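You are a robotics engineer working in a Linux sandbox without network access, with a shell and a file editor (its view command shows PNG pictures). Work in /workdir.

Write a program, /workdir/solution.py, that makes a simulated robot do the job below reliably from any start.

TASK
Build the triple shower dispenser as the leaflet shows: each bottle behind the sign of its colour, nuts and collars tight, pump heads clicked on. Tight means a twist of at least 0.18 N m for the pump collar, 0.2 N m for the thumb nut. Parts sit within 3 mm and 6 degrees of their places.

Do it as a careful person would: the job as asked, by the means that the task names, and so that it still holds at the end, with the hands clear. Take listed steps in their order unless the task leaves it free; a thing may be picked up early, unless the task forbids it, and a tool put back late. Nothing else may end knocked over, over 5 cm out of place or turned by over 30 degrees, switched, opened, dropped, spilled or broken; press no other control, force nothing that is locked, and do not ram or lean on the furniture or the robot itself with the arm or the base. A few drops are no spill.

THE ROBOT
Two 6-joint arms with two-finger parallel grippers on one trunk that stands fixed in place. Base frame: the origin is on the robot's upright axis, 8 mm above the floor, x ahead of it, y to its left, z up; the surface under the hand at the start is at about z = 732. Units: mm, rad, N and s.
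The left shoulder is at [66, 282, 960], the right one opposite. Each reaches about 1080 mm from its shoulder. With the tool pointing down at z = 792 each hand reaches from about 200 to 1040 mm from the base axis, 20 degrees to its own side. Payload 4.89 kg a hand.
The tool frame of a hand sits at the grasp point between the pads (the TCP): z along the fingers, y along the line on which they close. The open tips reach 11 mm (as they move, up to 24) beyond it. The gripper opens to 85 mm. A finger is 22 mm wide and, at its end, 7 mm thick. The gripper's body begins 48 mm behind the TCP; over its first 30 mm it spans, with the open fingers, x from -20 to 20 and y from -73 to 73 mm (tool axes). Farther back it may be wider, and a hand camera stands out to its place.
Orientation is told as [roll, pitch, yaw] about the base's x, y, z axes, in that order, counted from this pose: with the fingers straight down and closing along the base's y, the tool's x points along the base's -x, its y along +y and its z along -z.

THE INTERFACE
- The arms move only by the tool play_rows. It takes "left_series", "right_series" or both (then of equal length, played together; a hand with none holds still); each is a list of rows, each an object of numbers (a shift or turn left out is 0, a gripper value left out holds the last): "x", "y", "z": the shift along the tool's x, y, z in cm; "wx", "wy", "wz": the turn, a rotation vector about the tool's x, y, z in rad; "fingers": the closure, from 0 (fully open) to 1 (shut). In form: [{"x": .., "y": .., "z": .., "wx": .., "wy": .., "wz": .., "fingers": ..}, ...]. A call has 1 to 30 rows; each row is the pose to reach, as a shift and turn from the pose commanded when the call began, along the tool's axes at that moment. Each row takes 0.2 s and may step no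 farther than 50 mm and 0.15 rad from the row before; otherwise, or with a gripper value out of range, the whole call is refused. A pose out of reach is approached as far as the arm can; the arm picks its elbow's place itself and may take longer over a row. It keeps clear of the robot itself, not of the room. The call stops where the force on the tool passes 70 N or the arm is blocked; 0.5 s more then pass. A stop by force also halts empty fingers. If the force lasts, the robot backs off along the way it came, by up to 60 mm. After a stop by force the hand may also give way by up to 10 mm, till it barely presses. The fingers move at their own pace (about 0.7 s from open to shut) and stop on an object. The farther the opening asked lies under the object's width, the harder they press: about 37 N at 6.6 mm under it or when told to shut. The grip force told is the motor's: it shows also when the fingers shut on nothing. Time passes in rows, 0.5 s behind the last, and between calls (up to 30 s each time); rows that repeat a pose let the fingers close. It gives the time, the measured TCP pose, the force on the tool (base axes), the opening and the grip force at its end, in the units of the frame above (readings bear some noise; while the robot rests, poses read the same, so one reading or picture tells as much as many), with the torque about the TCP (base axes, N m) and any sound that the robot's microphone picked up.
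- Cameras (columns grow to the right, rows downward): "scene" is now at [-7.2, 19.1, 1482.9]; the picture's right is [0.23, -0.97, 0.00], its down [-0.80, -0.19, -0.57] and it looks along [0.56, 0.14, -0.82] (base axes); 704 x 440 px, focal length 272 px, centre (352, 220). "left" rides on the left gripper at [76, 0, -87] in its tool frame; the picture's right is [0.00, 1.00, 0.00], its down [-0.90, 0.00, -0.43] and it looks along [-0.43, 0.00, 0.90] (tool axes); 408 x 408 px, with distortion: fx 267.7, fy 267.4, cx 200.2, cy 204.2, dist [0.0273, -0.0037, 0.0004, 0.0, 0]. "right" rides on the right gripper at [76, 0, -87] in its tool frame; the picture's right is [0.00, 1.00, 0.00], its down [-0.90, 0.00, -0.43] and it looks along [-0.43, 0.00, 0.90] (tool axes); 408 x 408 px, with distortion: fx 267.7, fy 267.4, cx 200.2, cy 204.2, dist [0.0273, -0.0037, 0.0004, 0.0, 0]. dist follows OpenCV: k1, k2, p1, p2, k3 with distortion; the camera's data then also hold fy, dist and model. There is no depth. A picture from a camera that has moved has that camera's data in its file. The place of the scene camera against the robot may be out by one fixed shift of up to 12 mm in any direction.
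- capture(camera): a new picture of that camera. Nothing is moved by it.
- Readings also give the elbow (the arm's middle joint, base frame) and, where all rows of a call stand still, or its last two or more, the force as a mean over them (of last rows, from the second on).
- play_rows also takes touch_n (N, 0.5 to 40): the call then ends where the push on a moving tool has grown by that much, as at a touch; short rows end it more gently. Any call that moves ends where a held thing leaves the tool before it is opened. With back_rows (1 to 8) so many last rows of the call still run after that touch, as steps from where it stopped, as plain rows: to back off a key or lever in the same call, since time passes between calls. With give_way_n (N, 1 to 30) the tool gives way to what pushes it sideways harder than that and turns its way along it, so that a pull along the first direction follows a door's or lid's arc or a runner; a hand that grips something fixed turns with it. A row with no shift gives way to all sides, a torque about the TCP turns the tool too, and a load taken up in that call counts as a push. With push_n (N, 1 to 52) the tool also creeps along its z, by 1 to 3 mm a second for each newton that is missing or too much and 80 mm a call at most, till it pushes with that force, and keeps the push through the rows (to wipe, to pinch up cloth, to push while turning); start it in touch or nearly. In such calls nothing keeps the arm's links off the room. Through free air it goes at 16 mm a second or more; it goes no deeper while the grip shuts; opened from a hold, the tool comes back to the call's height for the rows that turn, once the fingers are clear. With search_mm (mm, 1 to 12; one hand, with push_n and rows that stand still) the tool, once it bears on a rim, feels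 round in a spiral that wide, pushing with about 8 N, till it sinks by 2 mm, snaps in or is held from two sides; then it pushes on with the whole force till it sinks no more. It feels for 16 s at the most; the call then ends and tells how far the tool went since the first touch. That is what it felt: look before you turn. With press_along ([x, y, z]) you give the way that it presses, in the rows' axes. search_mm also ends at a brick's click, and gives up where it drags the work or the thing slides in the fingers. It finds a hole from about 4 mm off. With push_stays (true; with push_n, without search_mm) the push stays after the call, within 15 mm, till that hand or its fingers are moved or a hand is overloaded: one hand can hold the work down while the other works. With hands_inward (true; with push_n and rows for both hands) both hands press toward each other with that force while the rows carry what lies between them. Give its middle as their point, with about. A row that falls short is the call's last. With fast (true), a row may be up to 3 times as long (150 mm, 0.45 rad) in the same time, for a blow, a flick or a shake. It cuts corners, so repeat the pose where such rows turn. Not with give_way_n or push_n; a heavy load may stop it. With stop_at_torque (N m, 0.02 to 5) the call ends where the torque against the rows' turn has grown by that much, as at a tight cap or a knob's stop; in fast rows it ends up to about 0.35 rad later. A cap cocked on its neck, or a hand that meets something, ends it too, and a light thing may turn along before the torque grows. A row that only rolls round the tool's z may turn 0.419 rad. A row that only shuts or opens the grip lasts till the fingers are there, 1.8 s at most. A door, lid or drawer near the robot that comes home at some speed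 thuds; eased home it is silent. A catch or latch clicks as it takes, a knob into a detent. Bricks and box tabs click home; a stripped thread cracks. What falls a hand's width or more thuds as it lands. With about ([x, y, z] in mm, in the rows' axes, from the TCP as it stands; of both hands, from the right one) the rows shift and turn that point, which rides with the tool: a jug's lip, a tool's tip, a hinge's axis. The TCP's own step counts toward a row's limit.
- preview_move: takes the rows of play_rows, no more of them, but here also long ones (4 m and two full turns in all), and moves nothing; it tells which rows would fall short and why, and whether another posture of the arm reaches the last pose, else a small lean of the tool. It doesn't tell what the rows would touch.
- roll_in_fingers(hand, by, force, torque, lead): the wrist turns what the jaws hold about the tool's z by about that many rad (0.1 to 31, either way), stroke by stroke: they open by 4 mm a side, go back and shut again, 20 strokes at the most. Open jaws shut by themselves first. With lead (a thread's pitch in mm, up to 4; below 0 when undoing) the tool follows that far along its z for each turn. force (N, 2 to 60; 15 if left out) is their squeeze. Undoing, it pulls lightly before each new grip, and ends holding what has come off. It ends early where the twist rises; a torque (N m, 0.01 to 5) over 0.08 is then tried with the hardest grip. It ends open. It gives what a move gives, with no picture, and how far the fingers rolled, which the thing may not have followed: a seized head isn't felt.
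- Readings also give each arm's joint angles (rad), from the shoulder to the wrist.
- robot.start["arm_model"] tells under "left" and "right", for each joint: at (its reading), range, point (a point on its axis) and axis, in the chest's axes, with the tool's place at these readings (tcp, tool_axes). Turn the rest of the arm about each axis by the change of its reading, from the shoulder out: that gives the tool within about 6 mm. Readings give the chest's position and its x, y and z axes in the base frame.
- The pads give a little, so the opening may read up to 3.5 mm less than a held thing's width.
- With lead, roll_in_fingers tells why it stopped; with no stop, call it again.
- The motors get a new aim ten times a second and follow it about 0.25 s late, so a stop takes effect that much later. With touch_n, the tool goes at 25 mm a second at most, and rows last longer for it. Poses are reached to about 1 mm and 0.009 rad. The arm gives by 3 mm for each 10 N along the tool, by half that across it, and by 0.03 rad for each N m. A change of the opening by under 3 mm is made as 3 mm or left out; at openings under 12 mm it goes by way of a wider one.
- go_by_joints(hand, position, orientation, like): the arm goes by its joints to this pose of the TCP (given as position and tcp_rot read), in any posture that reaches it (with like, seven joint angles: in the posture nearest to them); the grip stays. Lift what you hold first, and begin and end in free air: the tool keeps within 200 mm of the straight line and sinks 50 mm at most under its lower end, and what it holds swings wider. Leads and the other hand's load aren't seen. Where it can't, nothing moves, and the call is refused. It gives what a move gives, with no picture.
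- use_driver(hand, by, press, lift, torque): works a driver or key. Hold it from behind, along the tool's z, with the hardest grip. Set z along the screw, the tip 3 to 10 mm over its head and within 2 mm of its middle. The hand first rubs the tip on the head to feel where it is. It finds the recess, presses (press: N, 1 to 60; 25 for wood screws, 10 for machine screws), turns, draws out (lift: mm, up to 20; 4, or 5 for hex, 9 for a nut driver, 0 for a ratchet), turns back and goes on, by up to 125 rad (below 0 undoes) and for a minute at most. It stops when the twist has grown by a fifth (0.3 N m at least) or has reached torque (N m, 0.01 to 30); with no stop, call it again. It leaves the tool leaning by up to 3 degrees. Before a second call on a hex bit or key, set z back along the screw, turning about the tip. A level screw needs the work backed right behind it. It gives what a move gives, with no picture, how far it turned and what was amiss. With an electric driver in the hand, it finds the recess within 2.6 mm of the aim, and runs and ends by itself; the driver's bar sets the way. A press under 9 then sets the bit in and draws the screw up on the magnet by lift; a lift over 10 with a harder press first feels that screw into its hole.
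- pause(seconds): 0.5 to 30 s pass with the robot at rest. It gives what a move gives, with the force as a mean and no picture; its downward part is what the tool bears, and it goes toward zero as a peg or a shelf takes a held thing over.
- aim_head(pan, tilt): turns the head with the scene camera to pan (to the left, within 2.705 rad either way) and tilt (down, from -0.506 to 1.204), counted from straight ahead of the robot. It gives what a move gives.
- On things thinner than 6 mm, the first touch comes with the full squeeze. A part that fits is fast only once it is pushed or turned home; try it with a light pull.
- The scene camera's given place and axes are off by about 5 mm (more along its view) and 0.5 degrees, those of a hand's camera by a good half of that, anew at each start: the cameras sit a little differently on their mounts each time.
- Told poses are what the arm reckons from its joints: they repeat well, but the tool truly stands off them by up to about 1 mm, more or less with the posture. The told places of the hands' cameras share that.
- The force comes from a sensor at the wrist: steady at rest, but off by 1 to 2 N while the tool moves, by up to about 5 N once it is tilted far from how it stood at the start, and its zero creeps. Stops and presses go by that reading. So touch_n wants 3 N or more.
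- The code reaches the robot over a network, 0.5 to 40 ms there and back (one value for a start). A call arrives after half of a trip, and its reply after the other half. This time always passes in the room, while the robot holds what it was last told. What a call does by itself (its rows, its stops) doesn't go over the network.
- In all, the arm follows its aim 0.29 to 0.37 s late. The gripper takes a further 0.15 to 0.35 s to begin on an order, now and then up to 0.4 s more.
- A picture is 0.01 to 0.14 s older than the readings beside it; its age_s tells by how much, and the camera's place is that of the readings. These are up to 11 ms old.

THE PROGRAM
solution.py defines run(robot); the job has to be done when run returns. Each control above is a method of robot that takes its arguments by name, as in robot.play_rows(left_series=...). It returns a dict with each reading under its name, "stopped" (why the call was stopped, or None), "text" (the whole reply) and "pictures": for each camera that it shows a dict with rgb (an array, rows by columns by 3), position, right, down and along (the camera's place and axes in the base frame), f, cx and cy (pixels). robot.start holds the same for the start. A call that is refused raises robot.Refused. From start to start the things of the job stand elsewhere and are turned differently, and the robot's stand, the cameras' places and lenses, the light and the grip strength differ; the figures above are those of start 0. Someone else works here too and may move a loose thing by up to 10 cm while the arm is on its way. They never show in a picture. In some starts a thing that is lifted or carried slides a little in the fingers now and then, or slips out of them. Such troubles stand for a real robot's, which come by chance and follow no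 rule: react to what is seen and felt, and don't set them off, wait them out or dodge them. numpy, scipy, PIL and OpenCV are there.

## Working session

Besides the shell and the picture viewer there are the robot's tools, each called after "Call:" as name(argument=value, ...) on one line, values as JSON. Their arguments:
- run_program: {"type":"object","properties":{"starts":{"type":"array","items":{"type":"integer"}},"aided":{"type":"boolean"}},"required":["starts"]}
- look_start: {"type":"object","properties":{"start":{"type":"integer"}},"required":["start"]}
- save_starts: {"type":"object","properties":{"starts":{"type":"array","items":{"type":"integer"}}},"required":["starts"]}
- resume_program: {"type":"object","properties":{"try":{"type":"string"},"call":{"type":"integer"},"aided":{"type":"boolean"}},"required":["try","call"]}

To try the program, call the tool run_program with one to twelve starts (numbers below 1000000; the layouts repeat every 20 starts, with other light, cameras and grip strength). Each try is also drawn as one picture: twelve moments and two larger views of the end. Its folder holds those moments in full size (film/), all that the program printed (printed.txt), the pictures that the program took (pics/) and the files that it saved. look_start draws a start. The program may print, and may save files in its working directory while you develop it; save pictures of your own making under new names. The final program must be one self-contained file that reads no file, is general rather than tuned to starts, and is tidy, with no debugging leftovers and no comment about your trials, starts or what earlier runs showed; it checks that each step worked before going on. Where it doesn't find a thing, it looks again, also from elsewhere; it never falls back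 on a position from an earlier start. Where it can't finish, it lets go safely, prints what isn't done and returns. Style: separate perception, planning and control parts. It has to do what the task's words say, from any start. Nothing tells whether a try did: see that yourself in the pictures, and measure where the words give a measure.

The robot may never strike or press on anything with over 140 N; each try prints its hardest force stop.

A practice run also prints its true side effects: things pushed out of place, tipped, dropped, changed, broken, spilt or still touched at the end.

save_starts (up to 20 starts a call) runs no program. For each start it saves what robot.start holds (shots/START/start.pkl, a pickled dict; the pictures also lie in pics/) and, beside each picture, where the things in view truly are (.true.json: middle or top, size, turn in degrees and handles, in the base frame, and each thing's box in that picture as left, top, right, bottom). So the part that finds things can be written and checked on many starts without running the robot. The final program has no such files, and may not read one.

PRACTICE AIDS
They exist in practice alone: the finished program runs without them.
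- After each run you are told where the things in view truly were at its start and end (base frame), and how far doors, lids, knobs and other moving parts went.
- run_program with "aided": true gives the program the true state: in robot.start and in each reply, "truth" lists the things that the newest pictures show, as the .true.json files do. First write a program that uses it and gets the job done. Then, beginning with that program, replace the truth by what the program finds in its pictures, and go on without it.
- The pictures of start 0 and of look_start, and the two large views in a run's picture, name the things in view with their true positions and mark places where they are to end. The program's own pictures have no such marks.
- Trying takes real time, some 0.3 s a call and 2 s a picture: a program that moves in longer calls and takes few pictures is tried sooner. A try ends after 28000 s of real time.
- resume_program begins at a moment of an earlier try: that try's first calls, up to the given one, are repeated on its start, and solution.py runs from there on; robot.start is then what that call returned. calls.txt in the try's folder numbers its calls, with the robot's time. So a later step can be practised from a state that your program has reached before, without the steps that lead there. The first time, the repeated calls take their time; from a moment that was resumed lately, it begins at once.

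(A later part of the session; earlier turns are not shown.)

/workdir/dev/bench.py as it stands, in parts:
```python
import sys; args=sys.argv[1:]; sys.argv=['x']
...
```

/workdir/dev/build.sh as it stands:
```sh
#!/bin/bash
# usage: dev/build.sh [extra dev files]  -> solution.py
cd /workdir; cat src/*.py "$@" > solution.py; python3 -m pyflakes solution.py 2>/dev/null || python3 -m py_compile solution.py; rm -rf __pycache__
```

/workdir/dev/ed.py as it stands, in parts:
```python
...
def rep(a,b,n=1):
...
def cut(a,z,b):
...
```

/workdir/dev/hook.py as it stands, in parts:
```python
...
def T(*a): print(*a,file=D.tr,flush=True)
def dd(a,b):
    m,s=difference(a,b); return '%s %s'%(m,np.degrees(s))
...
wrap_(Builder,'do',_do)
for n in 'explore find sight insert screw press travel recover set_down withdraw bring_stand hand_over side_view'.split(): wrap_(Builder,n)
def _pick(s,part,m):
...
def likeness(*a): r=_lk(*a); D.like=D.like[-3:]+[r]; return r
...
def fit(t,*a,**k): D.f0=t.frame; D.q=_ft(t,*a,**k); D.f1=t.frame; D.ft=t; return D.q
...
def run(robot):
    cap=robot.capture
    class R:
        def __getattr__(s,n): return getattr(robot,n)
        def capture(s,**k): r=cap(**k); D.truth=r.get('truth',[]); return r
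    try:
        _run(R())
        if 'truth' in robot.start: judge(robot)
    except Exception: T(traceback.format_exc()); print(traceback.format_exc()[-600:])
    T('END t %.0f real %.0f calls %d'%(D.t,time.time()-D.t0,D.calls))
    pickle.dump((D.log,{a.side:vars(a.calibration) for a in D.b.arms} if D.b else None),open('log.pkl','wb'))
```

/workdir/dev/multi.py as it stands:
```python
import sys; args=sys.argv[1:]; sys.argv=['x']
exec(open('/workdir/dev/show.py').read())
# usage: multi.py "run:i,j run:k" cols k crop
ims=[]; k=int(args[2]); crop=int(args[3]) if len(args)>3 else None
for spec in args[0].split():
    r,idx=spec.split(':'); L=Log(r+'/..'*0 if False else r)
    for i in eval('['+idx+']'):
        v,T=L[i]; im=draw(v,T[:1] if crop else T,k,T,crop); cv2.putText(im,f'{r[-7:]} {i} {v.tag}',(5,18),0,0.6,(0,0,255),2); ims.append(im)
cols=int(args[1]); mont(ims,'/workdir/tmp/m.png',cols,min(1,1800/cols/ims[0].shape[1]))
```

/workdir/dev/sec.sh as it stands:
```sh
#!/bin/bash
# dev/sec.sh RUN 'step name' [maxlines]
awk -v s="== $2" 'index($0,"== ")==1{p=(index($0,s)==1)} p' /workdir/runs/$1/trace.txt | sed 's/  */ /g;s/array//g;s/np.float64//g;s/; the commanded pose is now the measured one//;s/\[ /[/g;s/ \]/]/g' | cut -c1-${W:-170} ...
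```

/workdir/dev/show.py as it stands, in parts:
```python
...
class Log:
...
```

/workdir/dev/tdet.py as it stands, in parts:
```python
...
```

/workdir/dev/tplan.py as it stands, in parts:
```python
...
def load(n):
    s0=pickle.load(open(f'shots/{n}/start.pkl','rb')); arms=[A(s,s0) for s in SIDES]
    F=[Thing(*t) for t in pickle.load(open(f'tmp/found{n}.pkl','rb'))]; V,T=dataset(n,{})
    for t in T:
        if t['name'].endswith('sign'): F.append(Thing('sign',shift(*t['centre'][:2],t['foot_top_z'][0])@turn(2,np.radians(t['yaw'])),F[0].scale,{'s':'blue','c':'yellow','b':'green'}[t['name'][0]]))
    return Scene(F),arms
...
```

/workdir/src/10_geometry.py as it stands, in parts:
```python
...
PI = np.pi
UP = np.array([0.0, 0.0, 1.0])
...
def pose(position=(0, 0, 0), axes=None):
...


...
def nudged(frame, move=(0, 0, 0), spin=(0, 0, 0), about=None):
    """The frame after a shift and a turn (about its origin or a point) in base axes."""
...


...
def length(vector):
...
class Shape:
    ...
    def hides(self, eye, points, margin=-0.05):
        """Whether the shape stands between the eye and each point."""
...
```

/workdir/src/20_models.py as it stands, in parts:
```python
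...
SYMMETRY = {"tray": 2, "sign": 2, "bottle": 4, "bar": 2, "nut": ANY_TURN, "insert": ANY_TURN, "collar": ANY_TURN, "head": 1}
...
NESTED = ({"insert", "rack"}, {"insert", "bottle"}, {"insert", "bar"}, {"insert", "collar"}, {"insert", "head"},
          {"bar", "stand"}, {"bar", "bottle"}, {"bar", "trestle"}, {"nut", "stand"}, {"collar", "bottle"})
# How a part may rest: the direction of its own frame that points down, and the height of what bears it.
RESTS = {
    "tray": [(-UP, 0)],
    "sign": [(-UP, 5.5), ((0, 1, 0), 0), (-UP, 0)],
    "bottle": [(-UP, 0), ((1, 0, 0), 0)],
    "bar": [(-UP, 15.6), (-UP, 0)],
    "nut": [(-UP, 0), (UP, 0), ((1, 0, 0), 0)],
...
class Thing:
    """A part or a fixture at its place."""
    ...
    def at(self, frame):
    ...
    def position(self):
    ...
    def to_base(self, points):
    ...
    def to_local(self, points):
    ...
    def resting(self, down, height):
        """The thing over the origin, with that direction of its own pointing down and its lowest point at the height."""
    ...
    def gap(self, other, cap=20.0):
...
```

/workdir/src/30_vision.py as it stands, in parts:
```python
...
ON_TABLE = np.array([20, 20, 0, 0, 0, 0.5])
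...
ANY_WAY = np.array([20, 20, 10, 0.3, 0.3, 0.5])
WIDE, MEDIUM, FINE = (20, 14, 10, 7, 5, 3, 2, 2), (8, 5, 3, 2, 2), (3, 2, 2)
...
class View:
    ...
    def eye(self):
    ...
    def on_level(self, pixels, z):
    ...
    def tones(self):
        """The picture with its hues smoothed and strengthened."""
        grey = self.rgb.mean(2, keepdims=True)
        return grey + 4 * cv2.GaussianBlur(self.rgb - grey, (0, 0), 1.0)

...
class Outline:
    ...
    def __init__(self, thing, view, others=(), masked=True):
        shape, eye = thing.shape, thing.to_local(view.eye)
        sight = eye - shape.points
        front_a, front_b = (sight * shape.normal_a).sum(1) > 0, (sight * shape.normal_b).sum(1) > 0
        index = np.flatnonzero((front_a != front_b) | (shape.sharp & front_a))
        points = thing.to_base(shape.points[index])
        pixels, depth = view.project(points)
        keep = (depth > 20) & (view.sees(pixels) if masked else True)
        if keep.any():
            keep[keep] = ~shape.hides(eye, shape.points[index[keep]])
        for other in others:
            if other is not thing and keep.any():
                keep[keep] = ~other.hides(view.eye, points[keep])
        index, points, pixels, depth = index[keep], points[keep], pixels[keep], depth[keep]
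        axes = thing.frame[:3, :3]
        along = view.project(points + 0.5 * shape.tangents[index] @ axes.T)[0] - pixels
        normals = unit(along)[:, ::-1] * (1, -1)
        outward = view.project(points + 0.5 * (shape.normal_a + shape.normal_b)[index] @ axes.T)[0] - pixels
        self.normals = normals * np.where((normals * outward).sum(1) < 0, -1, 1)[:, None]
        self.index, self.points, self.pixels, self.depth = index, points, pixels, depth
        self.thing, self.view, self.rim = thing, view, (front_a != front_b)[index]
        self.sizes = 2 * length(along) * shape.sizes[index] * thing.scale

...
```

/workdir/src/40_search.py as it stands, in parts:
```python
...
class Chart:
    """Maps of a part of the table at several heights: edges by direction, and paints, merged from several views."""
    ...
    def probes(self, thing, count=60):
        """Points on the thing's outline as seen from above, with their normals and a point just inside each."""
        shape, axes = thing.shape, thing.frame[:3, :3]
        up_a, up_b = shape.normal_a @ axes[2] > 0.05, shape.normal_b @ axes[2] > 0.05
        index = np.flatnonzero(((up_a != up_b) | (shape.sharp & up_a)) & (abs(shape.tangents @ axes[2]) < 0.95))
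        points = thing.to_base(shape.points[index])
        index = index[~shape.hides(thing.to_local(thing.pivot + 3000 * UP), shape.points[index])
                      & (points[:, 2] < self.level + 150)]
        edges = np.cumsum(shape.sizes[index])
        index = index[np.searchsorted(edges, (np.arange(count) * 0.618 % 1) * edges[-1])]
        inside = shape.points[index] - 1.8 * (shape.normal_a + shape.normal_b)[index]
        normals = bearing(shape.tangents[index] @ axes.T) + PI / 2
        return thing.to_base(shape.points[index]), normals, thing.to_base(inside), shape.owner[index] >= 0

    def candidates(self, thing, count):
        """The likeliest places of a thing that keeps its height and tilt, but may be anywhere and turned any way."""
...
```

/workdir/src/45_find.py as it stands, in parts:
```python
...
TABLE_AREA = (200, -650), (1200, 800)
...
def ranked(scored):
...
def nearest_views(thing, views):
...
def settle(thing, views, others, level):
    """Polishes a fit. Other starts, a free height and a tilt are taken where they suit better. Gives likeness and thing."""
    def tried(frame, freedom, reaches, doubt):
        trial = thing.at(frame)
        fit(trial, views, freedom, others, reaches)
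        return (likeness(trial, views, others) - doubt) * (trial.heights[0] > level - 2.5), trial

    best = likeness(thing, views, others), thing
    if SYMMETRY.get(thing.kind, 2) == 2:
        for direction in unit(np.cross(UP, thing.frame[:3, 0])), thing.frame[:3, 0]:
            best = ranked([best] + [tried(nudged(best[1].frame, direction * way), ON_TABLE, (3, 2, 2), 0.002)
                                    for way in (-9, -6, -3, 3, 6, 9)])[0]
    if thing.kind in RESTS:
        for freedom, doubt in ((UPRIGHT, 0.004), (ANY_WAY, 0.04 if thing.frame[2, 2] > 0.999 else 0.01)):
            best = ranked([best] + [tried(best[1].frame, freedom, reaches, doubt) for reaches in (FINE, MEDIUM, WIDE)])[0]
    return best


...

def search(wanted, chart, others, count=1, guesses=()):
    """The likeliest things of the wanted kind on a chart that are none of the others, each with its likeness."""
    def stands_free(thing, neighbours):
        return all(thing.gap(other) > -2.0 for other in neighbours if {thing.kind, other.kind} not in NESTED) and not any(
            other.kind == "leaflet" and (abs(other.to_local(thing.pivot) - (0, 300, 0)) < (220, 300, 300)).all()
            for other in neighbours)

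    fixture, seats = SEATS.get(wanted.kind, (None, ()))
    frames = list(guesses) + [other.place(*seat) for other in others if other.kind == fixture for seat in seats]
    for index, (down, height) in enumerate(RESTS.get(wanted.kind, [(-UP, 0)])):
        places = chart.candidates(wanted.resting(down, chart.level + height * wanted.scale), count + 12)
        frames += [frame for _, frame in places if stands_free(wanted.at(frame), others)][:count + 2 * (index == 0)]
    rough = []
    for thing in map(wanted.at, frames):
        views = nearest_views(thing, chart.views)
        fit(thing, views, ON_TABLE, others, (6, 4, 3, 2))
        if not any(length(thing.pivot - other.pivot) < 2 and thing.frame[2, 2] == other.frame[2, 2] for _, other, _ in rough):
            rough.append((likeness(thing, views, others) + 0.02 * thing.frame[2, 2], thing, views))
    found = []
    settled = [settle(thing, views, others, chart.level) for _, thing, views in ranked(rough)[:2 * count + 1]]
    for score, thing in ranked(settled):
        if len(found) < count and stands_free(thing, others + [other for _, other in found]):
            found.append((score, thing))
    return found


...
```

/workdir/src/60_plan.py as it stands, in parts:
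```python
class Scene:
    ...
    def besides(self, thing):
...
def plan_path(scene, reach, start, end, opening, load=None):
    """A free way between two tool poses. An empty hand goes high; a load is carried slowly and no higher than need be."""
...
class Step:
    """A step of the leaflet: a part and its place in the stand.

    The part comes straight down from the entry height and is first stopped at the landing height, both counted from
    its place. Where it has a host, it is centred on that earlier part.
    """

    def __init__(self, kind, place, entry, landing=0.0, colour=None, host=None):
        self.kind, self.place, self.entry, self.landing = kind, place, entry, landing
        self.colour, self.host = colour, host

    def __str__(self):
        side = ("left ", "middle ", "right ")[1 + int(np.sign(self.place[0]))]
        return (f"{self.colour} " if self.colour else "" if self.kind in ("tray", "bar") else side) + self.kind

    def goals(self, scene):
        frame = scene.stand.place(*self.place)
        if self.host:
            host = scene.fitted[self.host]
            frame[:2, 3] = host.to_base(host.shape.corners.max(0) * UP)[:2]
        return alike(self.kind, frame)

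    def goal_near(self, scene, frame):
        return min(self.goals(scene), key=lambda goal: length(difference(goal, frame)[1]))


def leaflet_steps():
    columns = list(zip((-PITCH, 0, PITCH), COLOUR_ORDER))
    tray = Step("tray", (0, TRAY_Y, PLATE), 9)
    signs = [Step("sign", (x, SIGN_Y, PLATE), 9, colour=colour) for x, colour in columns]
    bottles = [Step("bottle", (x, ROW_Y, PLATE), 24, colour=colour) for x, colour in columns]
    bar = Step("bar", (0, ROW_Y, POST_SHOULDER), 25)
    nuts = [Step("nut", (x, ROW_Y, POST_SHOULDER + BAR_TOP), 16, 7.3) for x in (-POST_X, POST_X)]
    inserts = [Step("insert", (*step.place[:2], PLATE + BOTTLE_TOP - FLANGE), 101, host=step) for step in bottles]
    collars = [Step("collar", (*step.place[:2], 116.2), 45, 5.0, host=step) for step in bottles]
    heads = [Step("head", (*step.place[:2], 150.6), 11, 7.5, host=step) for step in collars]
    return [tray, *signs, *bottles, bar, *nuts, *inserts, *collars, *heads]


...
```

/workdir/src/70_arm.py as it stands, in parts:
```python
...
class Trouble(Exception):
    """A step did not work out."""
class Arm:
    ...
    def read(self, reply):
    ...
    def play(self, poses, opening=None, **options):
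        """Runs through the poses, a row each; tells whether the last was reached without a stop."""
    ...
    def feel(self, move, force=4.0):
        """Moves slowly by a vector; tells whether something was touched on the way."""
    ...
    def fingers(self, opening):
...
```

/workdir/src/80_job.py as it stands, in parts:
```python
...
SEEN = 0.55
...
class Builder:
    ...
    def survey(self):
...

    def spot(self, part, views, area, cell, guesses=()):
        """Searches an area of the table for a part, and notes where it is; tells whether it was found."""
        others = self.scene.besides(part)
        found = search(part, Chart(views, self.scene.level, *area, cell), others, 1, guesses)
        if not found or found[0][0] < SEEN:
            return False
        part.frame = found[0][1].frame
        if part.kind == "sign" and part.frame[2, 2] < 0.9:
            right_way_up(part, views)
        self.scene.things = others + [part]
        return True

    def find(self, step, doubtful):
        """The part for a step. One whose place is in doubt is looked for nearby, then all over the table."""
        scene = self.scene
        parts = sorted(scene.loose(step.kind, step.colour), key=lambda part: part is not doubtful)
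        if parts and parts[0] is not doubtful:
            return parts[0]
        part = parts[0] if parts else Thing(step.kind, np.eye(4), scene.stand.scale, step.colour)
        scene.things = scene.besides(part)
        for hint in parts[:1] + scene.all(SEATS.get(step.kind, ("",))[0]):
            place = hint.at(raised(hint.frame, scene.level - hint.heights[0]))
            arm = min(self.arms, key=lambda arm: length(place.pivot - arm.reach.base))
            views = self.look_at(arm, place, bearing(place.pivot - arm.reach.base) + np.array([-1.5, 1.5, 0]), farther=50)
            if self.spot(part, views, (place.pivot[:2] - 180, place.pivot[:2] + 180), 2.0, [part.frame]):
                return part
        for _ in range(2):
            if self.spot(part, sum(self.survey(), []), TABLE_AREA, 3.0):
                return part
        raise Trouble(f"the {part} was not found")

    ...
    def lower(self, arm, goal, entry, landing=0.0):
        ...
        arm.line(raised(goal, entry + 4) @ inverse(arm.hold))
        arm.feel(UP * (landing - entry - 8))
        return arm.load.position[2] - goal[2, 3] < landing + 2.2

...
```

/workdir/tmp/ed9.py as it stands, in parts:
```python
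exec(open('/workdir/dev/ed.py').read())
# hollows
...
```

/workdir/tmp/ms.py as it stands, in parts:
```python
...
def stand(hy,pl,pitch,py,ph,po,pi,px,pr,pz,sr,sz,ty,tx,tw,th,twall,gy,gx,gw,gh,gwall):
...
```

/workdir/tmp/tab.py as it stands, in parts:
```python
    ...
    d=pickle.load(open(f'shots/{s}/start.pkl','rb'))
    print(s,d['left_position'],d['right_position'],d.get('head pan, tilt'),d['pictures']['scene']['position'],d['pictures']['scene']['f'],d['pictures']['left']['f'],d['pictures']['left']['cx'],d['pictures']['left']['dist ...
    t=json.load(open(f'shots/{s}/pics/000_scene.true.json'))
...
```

View /workdir/tmp/m.png

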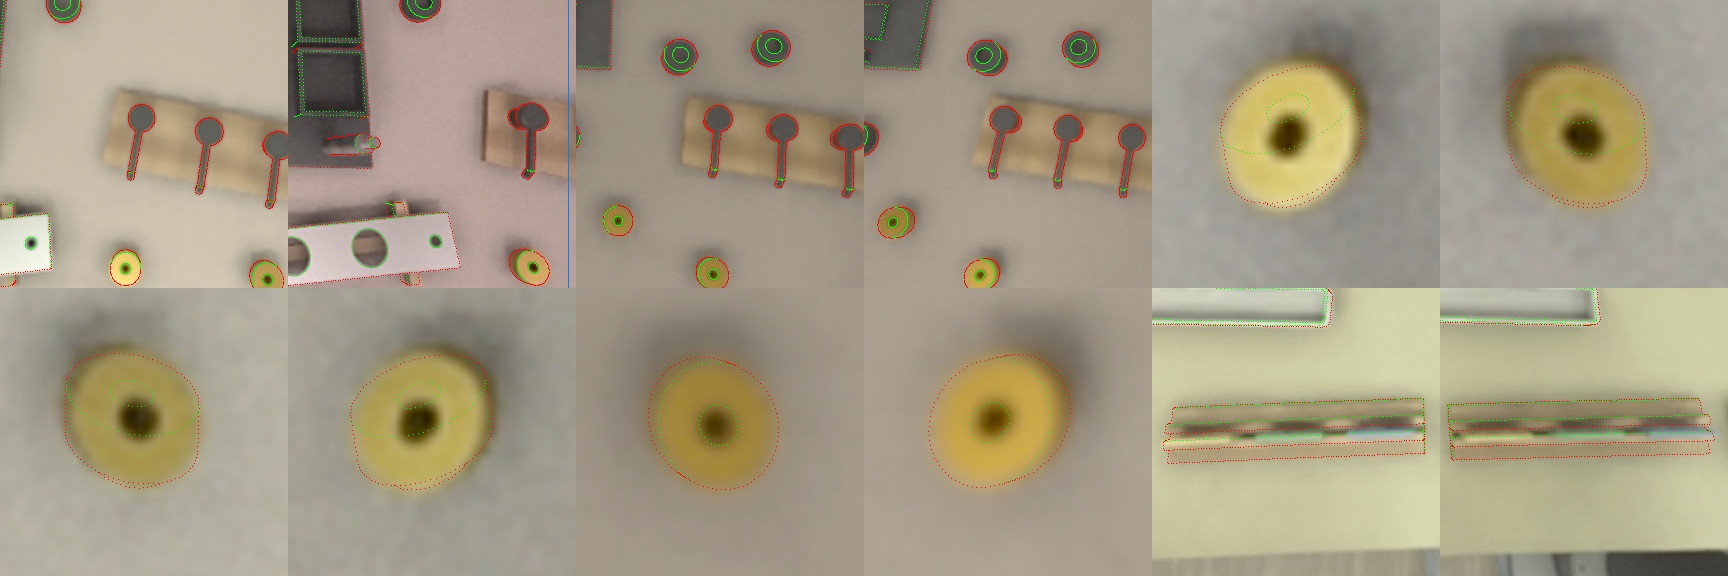

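```bash
cd /workdir && cat > tmp/ed10.py <<'EOF'
exec(open('/workdir/dev/ed.py').read())
rep("grey + 4 * cv2.GaussianBlur(self.rgb - grey, (0, 0), 1.0)","grey + 2.6 * cv2.GaussianBlur(self.rgb - grey, (0, 0), 0.8)")
rep("0.04 if thing.frame[2, 2] > 0.999 else 0.01","0.04")
rep('{"bar", "trestle"}, {"nut"','{"bar", "trestle"}, {"head", "board"}, {"nut"')
rep('''    if thing.kind in RESTS:
        for freedom''','''    if thing.kind in ("nut", "collar"):
        flipped = nudged(thing.frame, spin=PI * thing.frame[:3, 0], about=thing.pivot)
        best = ranked([best, tried(flipped, ON_TABLE, MEDIUM, 0.02 * thing.frame[2, 2])])[0]
    if thing.kind in RESTS:
        for freedom''')
rep("    for score, thing in ranked(settled):","    for score, thing in ranked([(score + 0.02 * (thing.frame[2, 2] - 1), thing) for score, thing in settled]):")
rep("if parts and parts[0] is not doubtful:","if parts and parts[0] is not doubtful and parts[0].frame[2, 2] > 0.99:")
rep("BAR_TOP), 16, 7.3)","BAR_TOP), 16, 9.8)"); rep("116.2), 45, 5.0,","116.2), 45, 8.3,"); rep("150.6), 11, 7.5,","150.6), 12, 7.5,")
rep("arm.feel(UP * (landing - entry - 8))","arm.feel(-UP * (entry + 8))")
rep("is first stopped at the landing height","may be stopped at the landing height")
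EOF
python3 tmp/ed10.py;  (python3 dev/tdet.py 2 4 5 15 > tmp/o1 2>&1 & python3 dev/tdet.py 6 14 18 19 > tmp/o2 2>&1; wait); cat tmp/o1 tmp/o2;  (python3 dev/tplan.py 0 1 2 3 4 5 6 7 8 9 > tmp/o1 2>&1 & python3 dev/tplan.py 10 11 12 13 14 15 16 17 18 19 > tmp/o2 2>&1; wait); cat tmp/o1 tmp/o2 | grep -E 'X|~|!|stand|rror|File'; grep -h -A7 '^== .* head' runs/019_start[147]/trace.txt | grep lower | cut -c10-34 | tr '\n' ' '
```

```text
2 ra 71 ho 75 ba 89 bob 82 boy 82 bog 82 tr 75 co 84,83,80 nu 83,77 he 84,84,83 bo 62 bo 66 bo 65 in 81,79,78 t32 
4 ra 74 ho 84 ba 91 bob 82 boy 84 bog 76 tr 71 co 87,86,86 nu 78,66 he 86,85,84 bo 58 bo 88 bo 66 in 78,77,76 t30 
5 ra 82 ho 76 ba 95 bob 79 boy 86 bog 82 tr 80 co 90,89,88 nu 77,71 he 81(179),79(25),77(25) bo 88 bo 74 bo 25 in 82,80,76 t32 
15 ra 79 ho 81 ba 94 bob 77 boy 77 bog 78 tr 79 co 87,86,83 nu 83,70 he 88,86,85 bo 67 bo 60 bo 85 in 79,78,78 t30 
6 ra 78 ho 75 ba 91 bob 86 boy 83 bog 87 tr 79 co 87,87,85 nu 83,74 he 88,86,85 bo 61 bo 84 bo 68 in 78,77,77 t28 
14 ra 79 ho 82 ba 93 bob 81 boy 82 bog 78 tr 80 co 91,90,85 nu 82,77 he 87,85,84 bo 63 bo 75 bo 69 in 80,78,77 t30 
18 ra 74 ho 55 ba 92 bob 86 boy 81 bog 80 tr 75 co 88,86,86 nu 85,70(10) he 88,87,86 bo 67 bo 68 bo  in 77,77,77 t26 
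19 ra 72 ho 71 ba 91 bob 81 boy 83 bog 78 tr 80 co 86,85,85 nu 78,66 he 85,84,83 bo 72 bo 79 bo 67 in 75,75,73 t31 
2 stand l [-35.  20.] 4  tLc0.6 sLc0.6 sL15c2.5 sLc0.6 bL bL bL bL nL nR iR15 iR15 iR15 cL cR cR hL hR hR t5
5  tL sLc0.6 sL15c1.25 sLc0.6 bL bL bL bR nR n~L iR iR iR cR cR cR h~XX hR30 hR15 t12
6  tLc0.6 sLc0.6 sL15c1.25 sL15c1.25 bL bL bL bR nR n~L iR iR iR cR cR cR hR hR hR t4
14  tLc0.6 sLc0.6 sLc0.6 sLc0.6 bL bL bR bR n~L nR iR iR iR cR cR cR hR hR hR t4
18  tL sLc0.6 s~Lc0.6 sL15c1.25 bL bL bL bL nL nR iR iR iR cR cR cR hR hR hR t6
 True [ 0.3 -0.1  8. ] [-  True [-0.1 -0.3  8. ] [-  True [0.3 0.5 8. ] [ 0.1  True [-0.  -0.2  8.6] [-  True [0.3 0.4 7.6] [-0.2  True [0.2 0.1 7.9] [ 0.2  True [ 0.1 -0.7  7.8] [-  True [0.  0.1 8.1] [-0.2  True [-0.2 -0.1  8. ] [- 
```

```bash
cd /workdir && python3 - <<'EOF'
import pickle
s=open('dev/hook.py').read()
s=s.replace("def dd(a,b):","_print=print\ndef print(x): T('  >',x); x.startswith(('The','Stop')) and _print(x[:70])\ndef dd(a,b):").replace("print(traceback.format_exc()[-600:])","_print(traceback.format_exc()[-600:])").replace("bring_stand hand_over side_view","pull_stand locate_stand")
open('dev/hook.py','w').write(s)
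K=[round(float(pickle.load(open(f'shots/{n}/start.pkl','rb'))['left_position'][0])) for n in range(20)]
print(K)
open('dev/drops.py','w').write('''
# ---- forced drops (dev)
KEYS=%r; FORCED=range(13,19)
_travel=Builder.travel; _do2=Builder.do; _init=Builder.__init__
def init(s,robot):
    _init(s,robot); k=robot.start['left_position'][0]; s.forced=any(abs(KEYS[n]-k)<.7 for n in FORCED) if FORCED else True; s.rng=np.random.default_rng(int(robot.start['pictures']['left']['rgb'].sum()))
def travel(s,arm,tool):
    if arm.load and s.drop:
        s.drop=False; path=plan_path(s.scene,arm.reach,arm.aim,tool,arm.opening,arm.load); f=s.rng.uniform(.2,1.1); arm.play(path[:max(1,int(f*len(path)))]); T('    FORCED DROP %%.2f'%%f,arm.load.pivot-[0,0,s.scene.level],'stand',s.scene.stand.to_local(arm.load.pivot))
        arm.fingers(arm.opening+12); raise Trouble('forced drop')
    _travel(s,arm,tool)
def do(s,step):
    s.drop=s.forced and (step.place[0]==0 or s.rng.random()<.6)
    if step.host and step.host not in s.scene.fitted: return
    try: _do2(s,step)
    except Trouble:
        if not s.forced: raise
Builder.__init__,Builder.travel,Builder.do=init,travel,do
ATTEMPTS=7
'''%K)
EOF
cat > tmp/ed11.py <<'EOF'
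exec(open('/workdir/dev/ed.py').read())
rep('''def search(wanted, chart, others, count=1, guesses=()):
    """The likeliest things of the wanted kind on a chart that are none of the others, each with its likeness."""''','''def tumbled_rests(kind):
    """Attitudes and heights in which a part may have come to lie on or against other things."""
    turns = np.arange(0, 2 * PI / SYMMETRY[kind], PI / 4)
    downs = [(np.sin(tilt) * np.cos(angle), np.sin(tilt) * np.sin(angle), -np.cos(tilt))
             for tilt in np.arange(1, 8) * PI / 8 for angle in turns]
    return list(itertools.product([-UP, UP] + downs, (0, 10, 20, 33, 100)))


def search(wanted, chart, others, count=1, guesses=(), tumbled=False):
    """The likeliest things of the wanted kind on a chart that are none of the others, each with its likeness."""''')
cut('''    rough = []
    for thing in map(wanted.at, frames):''','''        if not any(length(thing.pivot''','''    if tumbled:
        places = ranked([place for down, height in tumbled_rests(wanted.kind)
                         for place in chart.candidates(wanted.resting(down, chart.level + height * wanted.scale), 5)])
        frames += itertools.islice((frame for _, frame in places if stands_free(wanted.at(frame), others, 6.0)), 40)
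    rough = []
    for thing in map(wanted.at, frames):
        views = nearest_views(thing, chart.views)
        fit(thing, views, ANY_WAY if tumbled else ON_TABLE, others, WIDE[2:] if tumbled else (6, 4, 3, 2))
        if stands_free(thing, others, 4.0) and not any(length(thing.pivot - other.pivot) < 2
                                                       and abs(thing.frame[2, 2] - other.frame[2, 2]) < 0.01 for _, other, _ in rough):
#X''')
cut('#X','            rough.append','')
rep("def stands_free(thing, neighbours):","def stands_free(thing, neighbours, overlap=2.5):"); rep("thing.gap(other) > -2.0 for","thing.gap(other) > -overlap for")
cut('''    def spot(self, part''','''        part.frame = found[0][1].frame''','''    def spot(self, part, views, area, cell, guesses=(), tumbled=False):
        """Searches an area of the table for a part, and notes where it is; tells whether it was found."""
        others, chart = self.scene.besides(part), Chart(views, self.scene.level, *area, cell)
        found = search(part, chart, others, 1, guesses)
        if tumbled and (not found or found[0][0] < SEEN + 0.2):
            found = ranked(found + [(score - 0.04, thing) for score, thing in search(part, chart, others, 2, guesses, True)])
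        if not found or found[0][0] < SEEN:
            return False
''')
rep("2.0, [part.frame]):","2.0, [part.frame, step.goals(scene)[0]], hint is part):")
rep("        for _ in range(2):\n            if self.spot(part, sum(self.survey(), []), TABLE_AREA, 3.0):","        for tumbled in (False, True):\n            if self.spot(part, sum(self.survey(), []), TABLE_AREA, 3.0, (), tumbled):")
rep("raise Trouble(f\"the {part} was not found\")","raise Trouble(f\"the {part} was not found\")")
EOF
python3 tmp/ed11.py; cat > dev/tfind.py <<'EOF'
exec(open('/workdir/dev/bench.py').read())
def cases(r):
    L=Log(r); i=0
    while i<len(L):
        j=i
        while j<len(L) and L.L[j][0]['tag']=='find' and L.L[j][0]['told'][2,3]<1200: j+=1
        if j>i: yield L,i,j
        i=j+1
if __name__=='__main__' and args:
  r,kind,col=args[0],args[2],(args[3:] or [None])[0]; L=Log(r); idx=eval(args[1]); V=[L[i][0] for i in idx]; T=L[idx[0]][1]; O=T[1:]; st=[t for t in O if t.kind=='stand'][0]
  c=V[0].on_level(V[0].centre,st.position[2]+10)[:2]; ch=Chart(V,st.position[2],c-180,c+180,2.0); ims=[]
  for tb in (False,True):
    t0=time.time(); R=search(Thing(kind,np.eye(4),st.scale,col),ch,O,1+tb,(),tb); print(tb,[('%.2f'%q,t.pivot-[0,0,st.position[2]],int(np.degrees(np.arccos(t.frame[2,2].clip(-1,1))))) for q,t in R],'t%.0f'%(time.time()-t0))
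EOF
python3 dev/tfind.py 019_start1 '[48,49,50]' sign green;python3 dev/tfind.py 019_start5 '[149,150,151]' head;  for n in 1 4 6; do python3 dev/tfind.py 019_start$n '[33,34,35]' sign yellow; done
```

```text
[661, 554, 546, 597, 550, 595, 525, 667, 538, 568, 537, 527, 585, 635, 558, 598, 530, 662, 593, 532]
False [('0.83', array([466.96, 346.03,   1.68]), 89)] t3
True [('0.80', array([466.84, 345.94,   1.6 ]), 90), ('0.74', array([466.93, 346.13,   3.33]), 80)] t24
False [('0.80', array([600.34, 209.76,   7.84]), 80)] t2
False [('0.87', array([423.87, 423.87,  19.21]), 0)] t3
True [('0.87', array([424.74, 423.94,  19.09]), 3), ('0.86', array([424.51, 423.97,  19.03]), 2)] t22
False [('0.86', array([404.91, 384.56,  18.1 ]), 0)] t3
True [('0.89', array([403.44, 384.52,  18.33]), 6), ('0.88', array([405.53, 384.63,  18.1 ]), 2)] t20
False [('0.85', array([333.11, 342.37,  18.9 ]), 2)] t3
True [('0.91', array([332.89, 342.41,  18.86]), 3), ('0.86', array([335.02, 342.05,  18.84]), 5)] t20Traceback (most recent call last):
  File "/workdir/dev/tfind.py", line 13, in <module>
    t0=time.time(); R=search(Thing(kind,np.eye(4),st.scale,col),ch,O,1+tb,(),tb); print(tb,[('%.2f'%q,t.pivot-[0,0,st.position[2]],int(np.degrees(np.arccos(t.frame[2,2].clip(-1,1))))) for q,t in R],'t%.0f'%(time.time()-t0))
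                      ~~~~~~^^^^^^^^^^^^^^^^^^^^^^^^^^^^^^^^^^^^^^^^^^^^^^^^^^^^
  File "/workdir/src/45_find.py", line 122, in search
    for place in chart.candidates(wanted.resting(down, chart.level + height * wanted.scale), 5)])
                 ~~~~~~~~~~~~~~~~^^^^^^^^^^^^^^^^^^^^^^^^^^^^^^^^^^^^^^^^^^^^^^^^^^^^^^^^^^^^^^
  File "/workdir/src/40_search.py", line 76, in candidates
    points, normals, insides, solid = self.probes(thing)
                                      ~~~~~~~~~~~^^^^^^^
  File "/workdir/src/40_search.py", line 69, in probes
    index = index[np.searchsorted(edges, (np.arange(count) * 0.618 % 1) * edges[-1])]
                                                                          ~~~~~^^^^
IndexError: index -1 is out of bounds for axis 0 with size 0
```

```bash
cd /workdir && python3 - <<'EOF'
exec(open('/workdir/dev/ed.py').read())
cut("        points = thing.to_base(shape.points[index])\n        index = index[~shape.hides(thing.to_local(thing.pivot + 3000","        edges = np.cumsum","        index = index[~shape.hides(thing.to_local(thing.pivot + 3000 * UP), shape.points[index])]\n")
EOF
python3 dev/tfind.py 019_start5 '[149,150,151]' head; dev/build.sh dev/hook.py dev/drops.py
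```

```text
False [('0.80', array([600.34, 209.76,   7.84]), 80)] t2
True [('0.82', array([600.39, 209.77,   7.91]), 81)] t50
```

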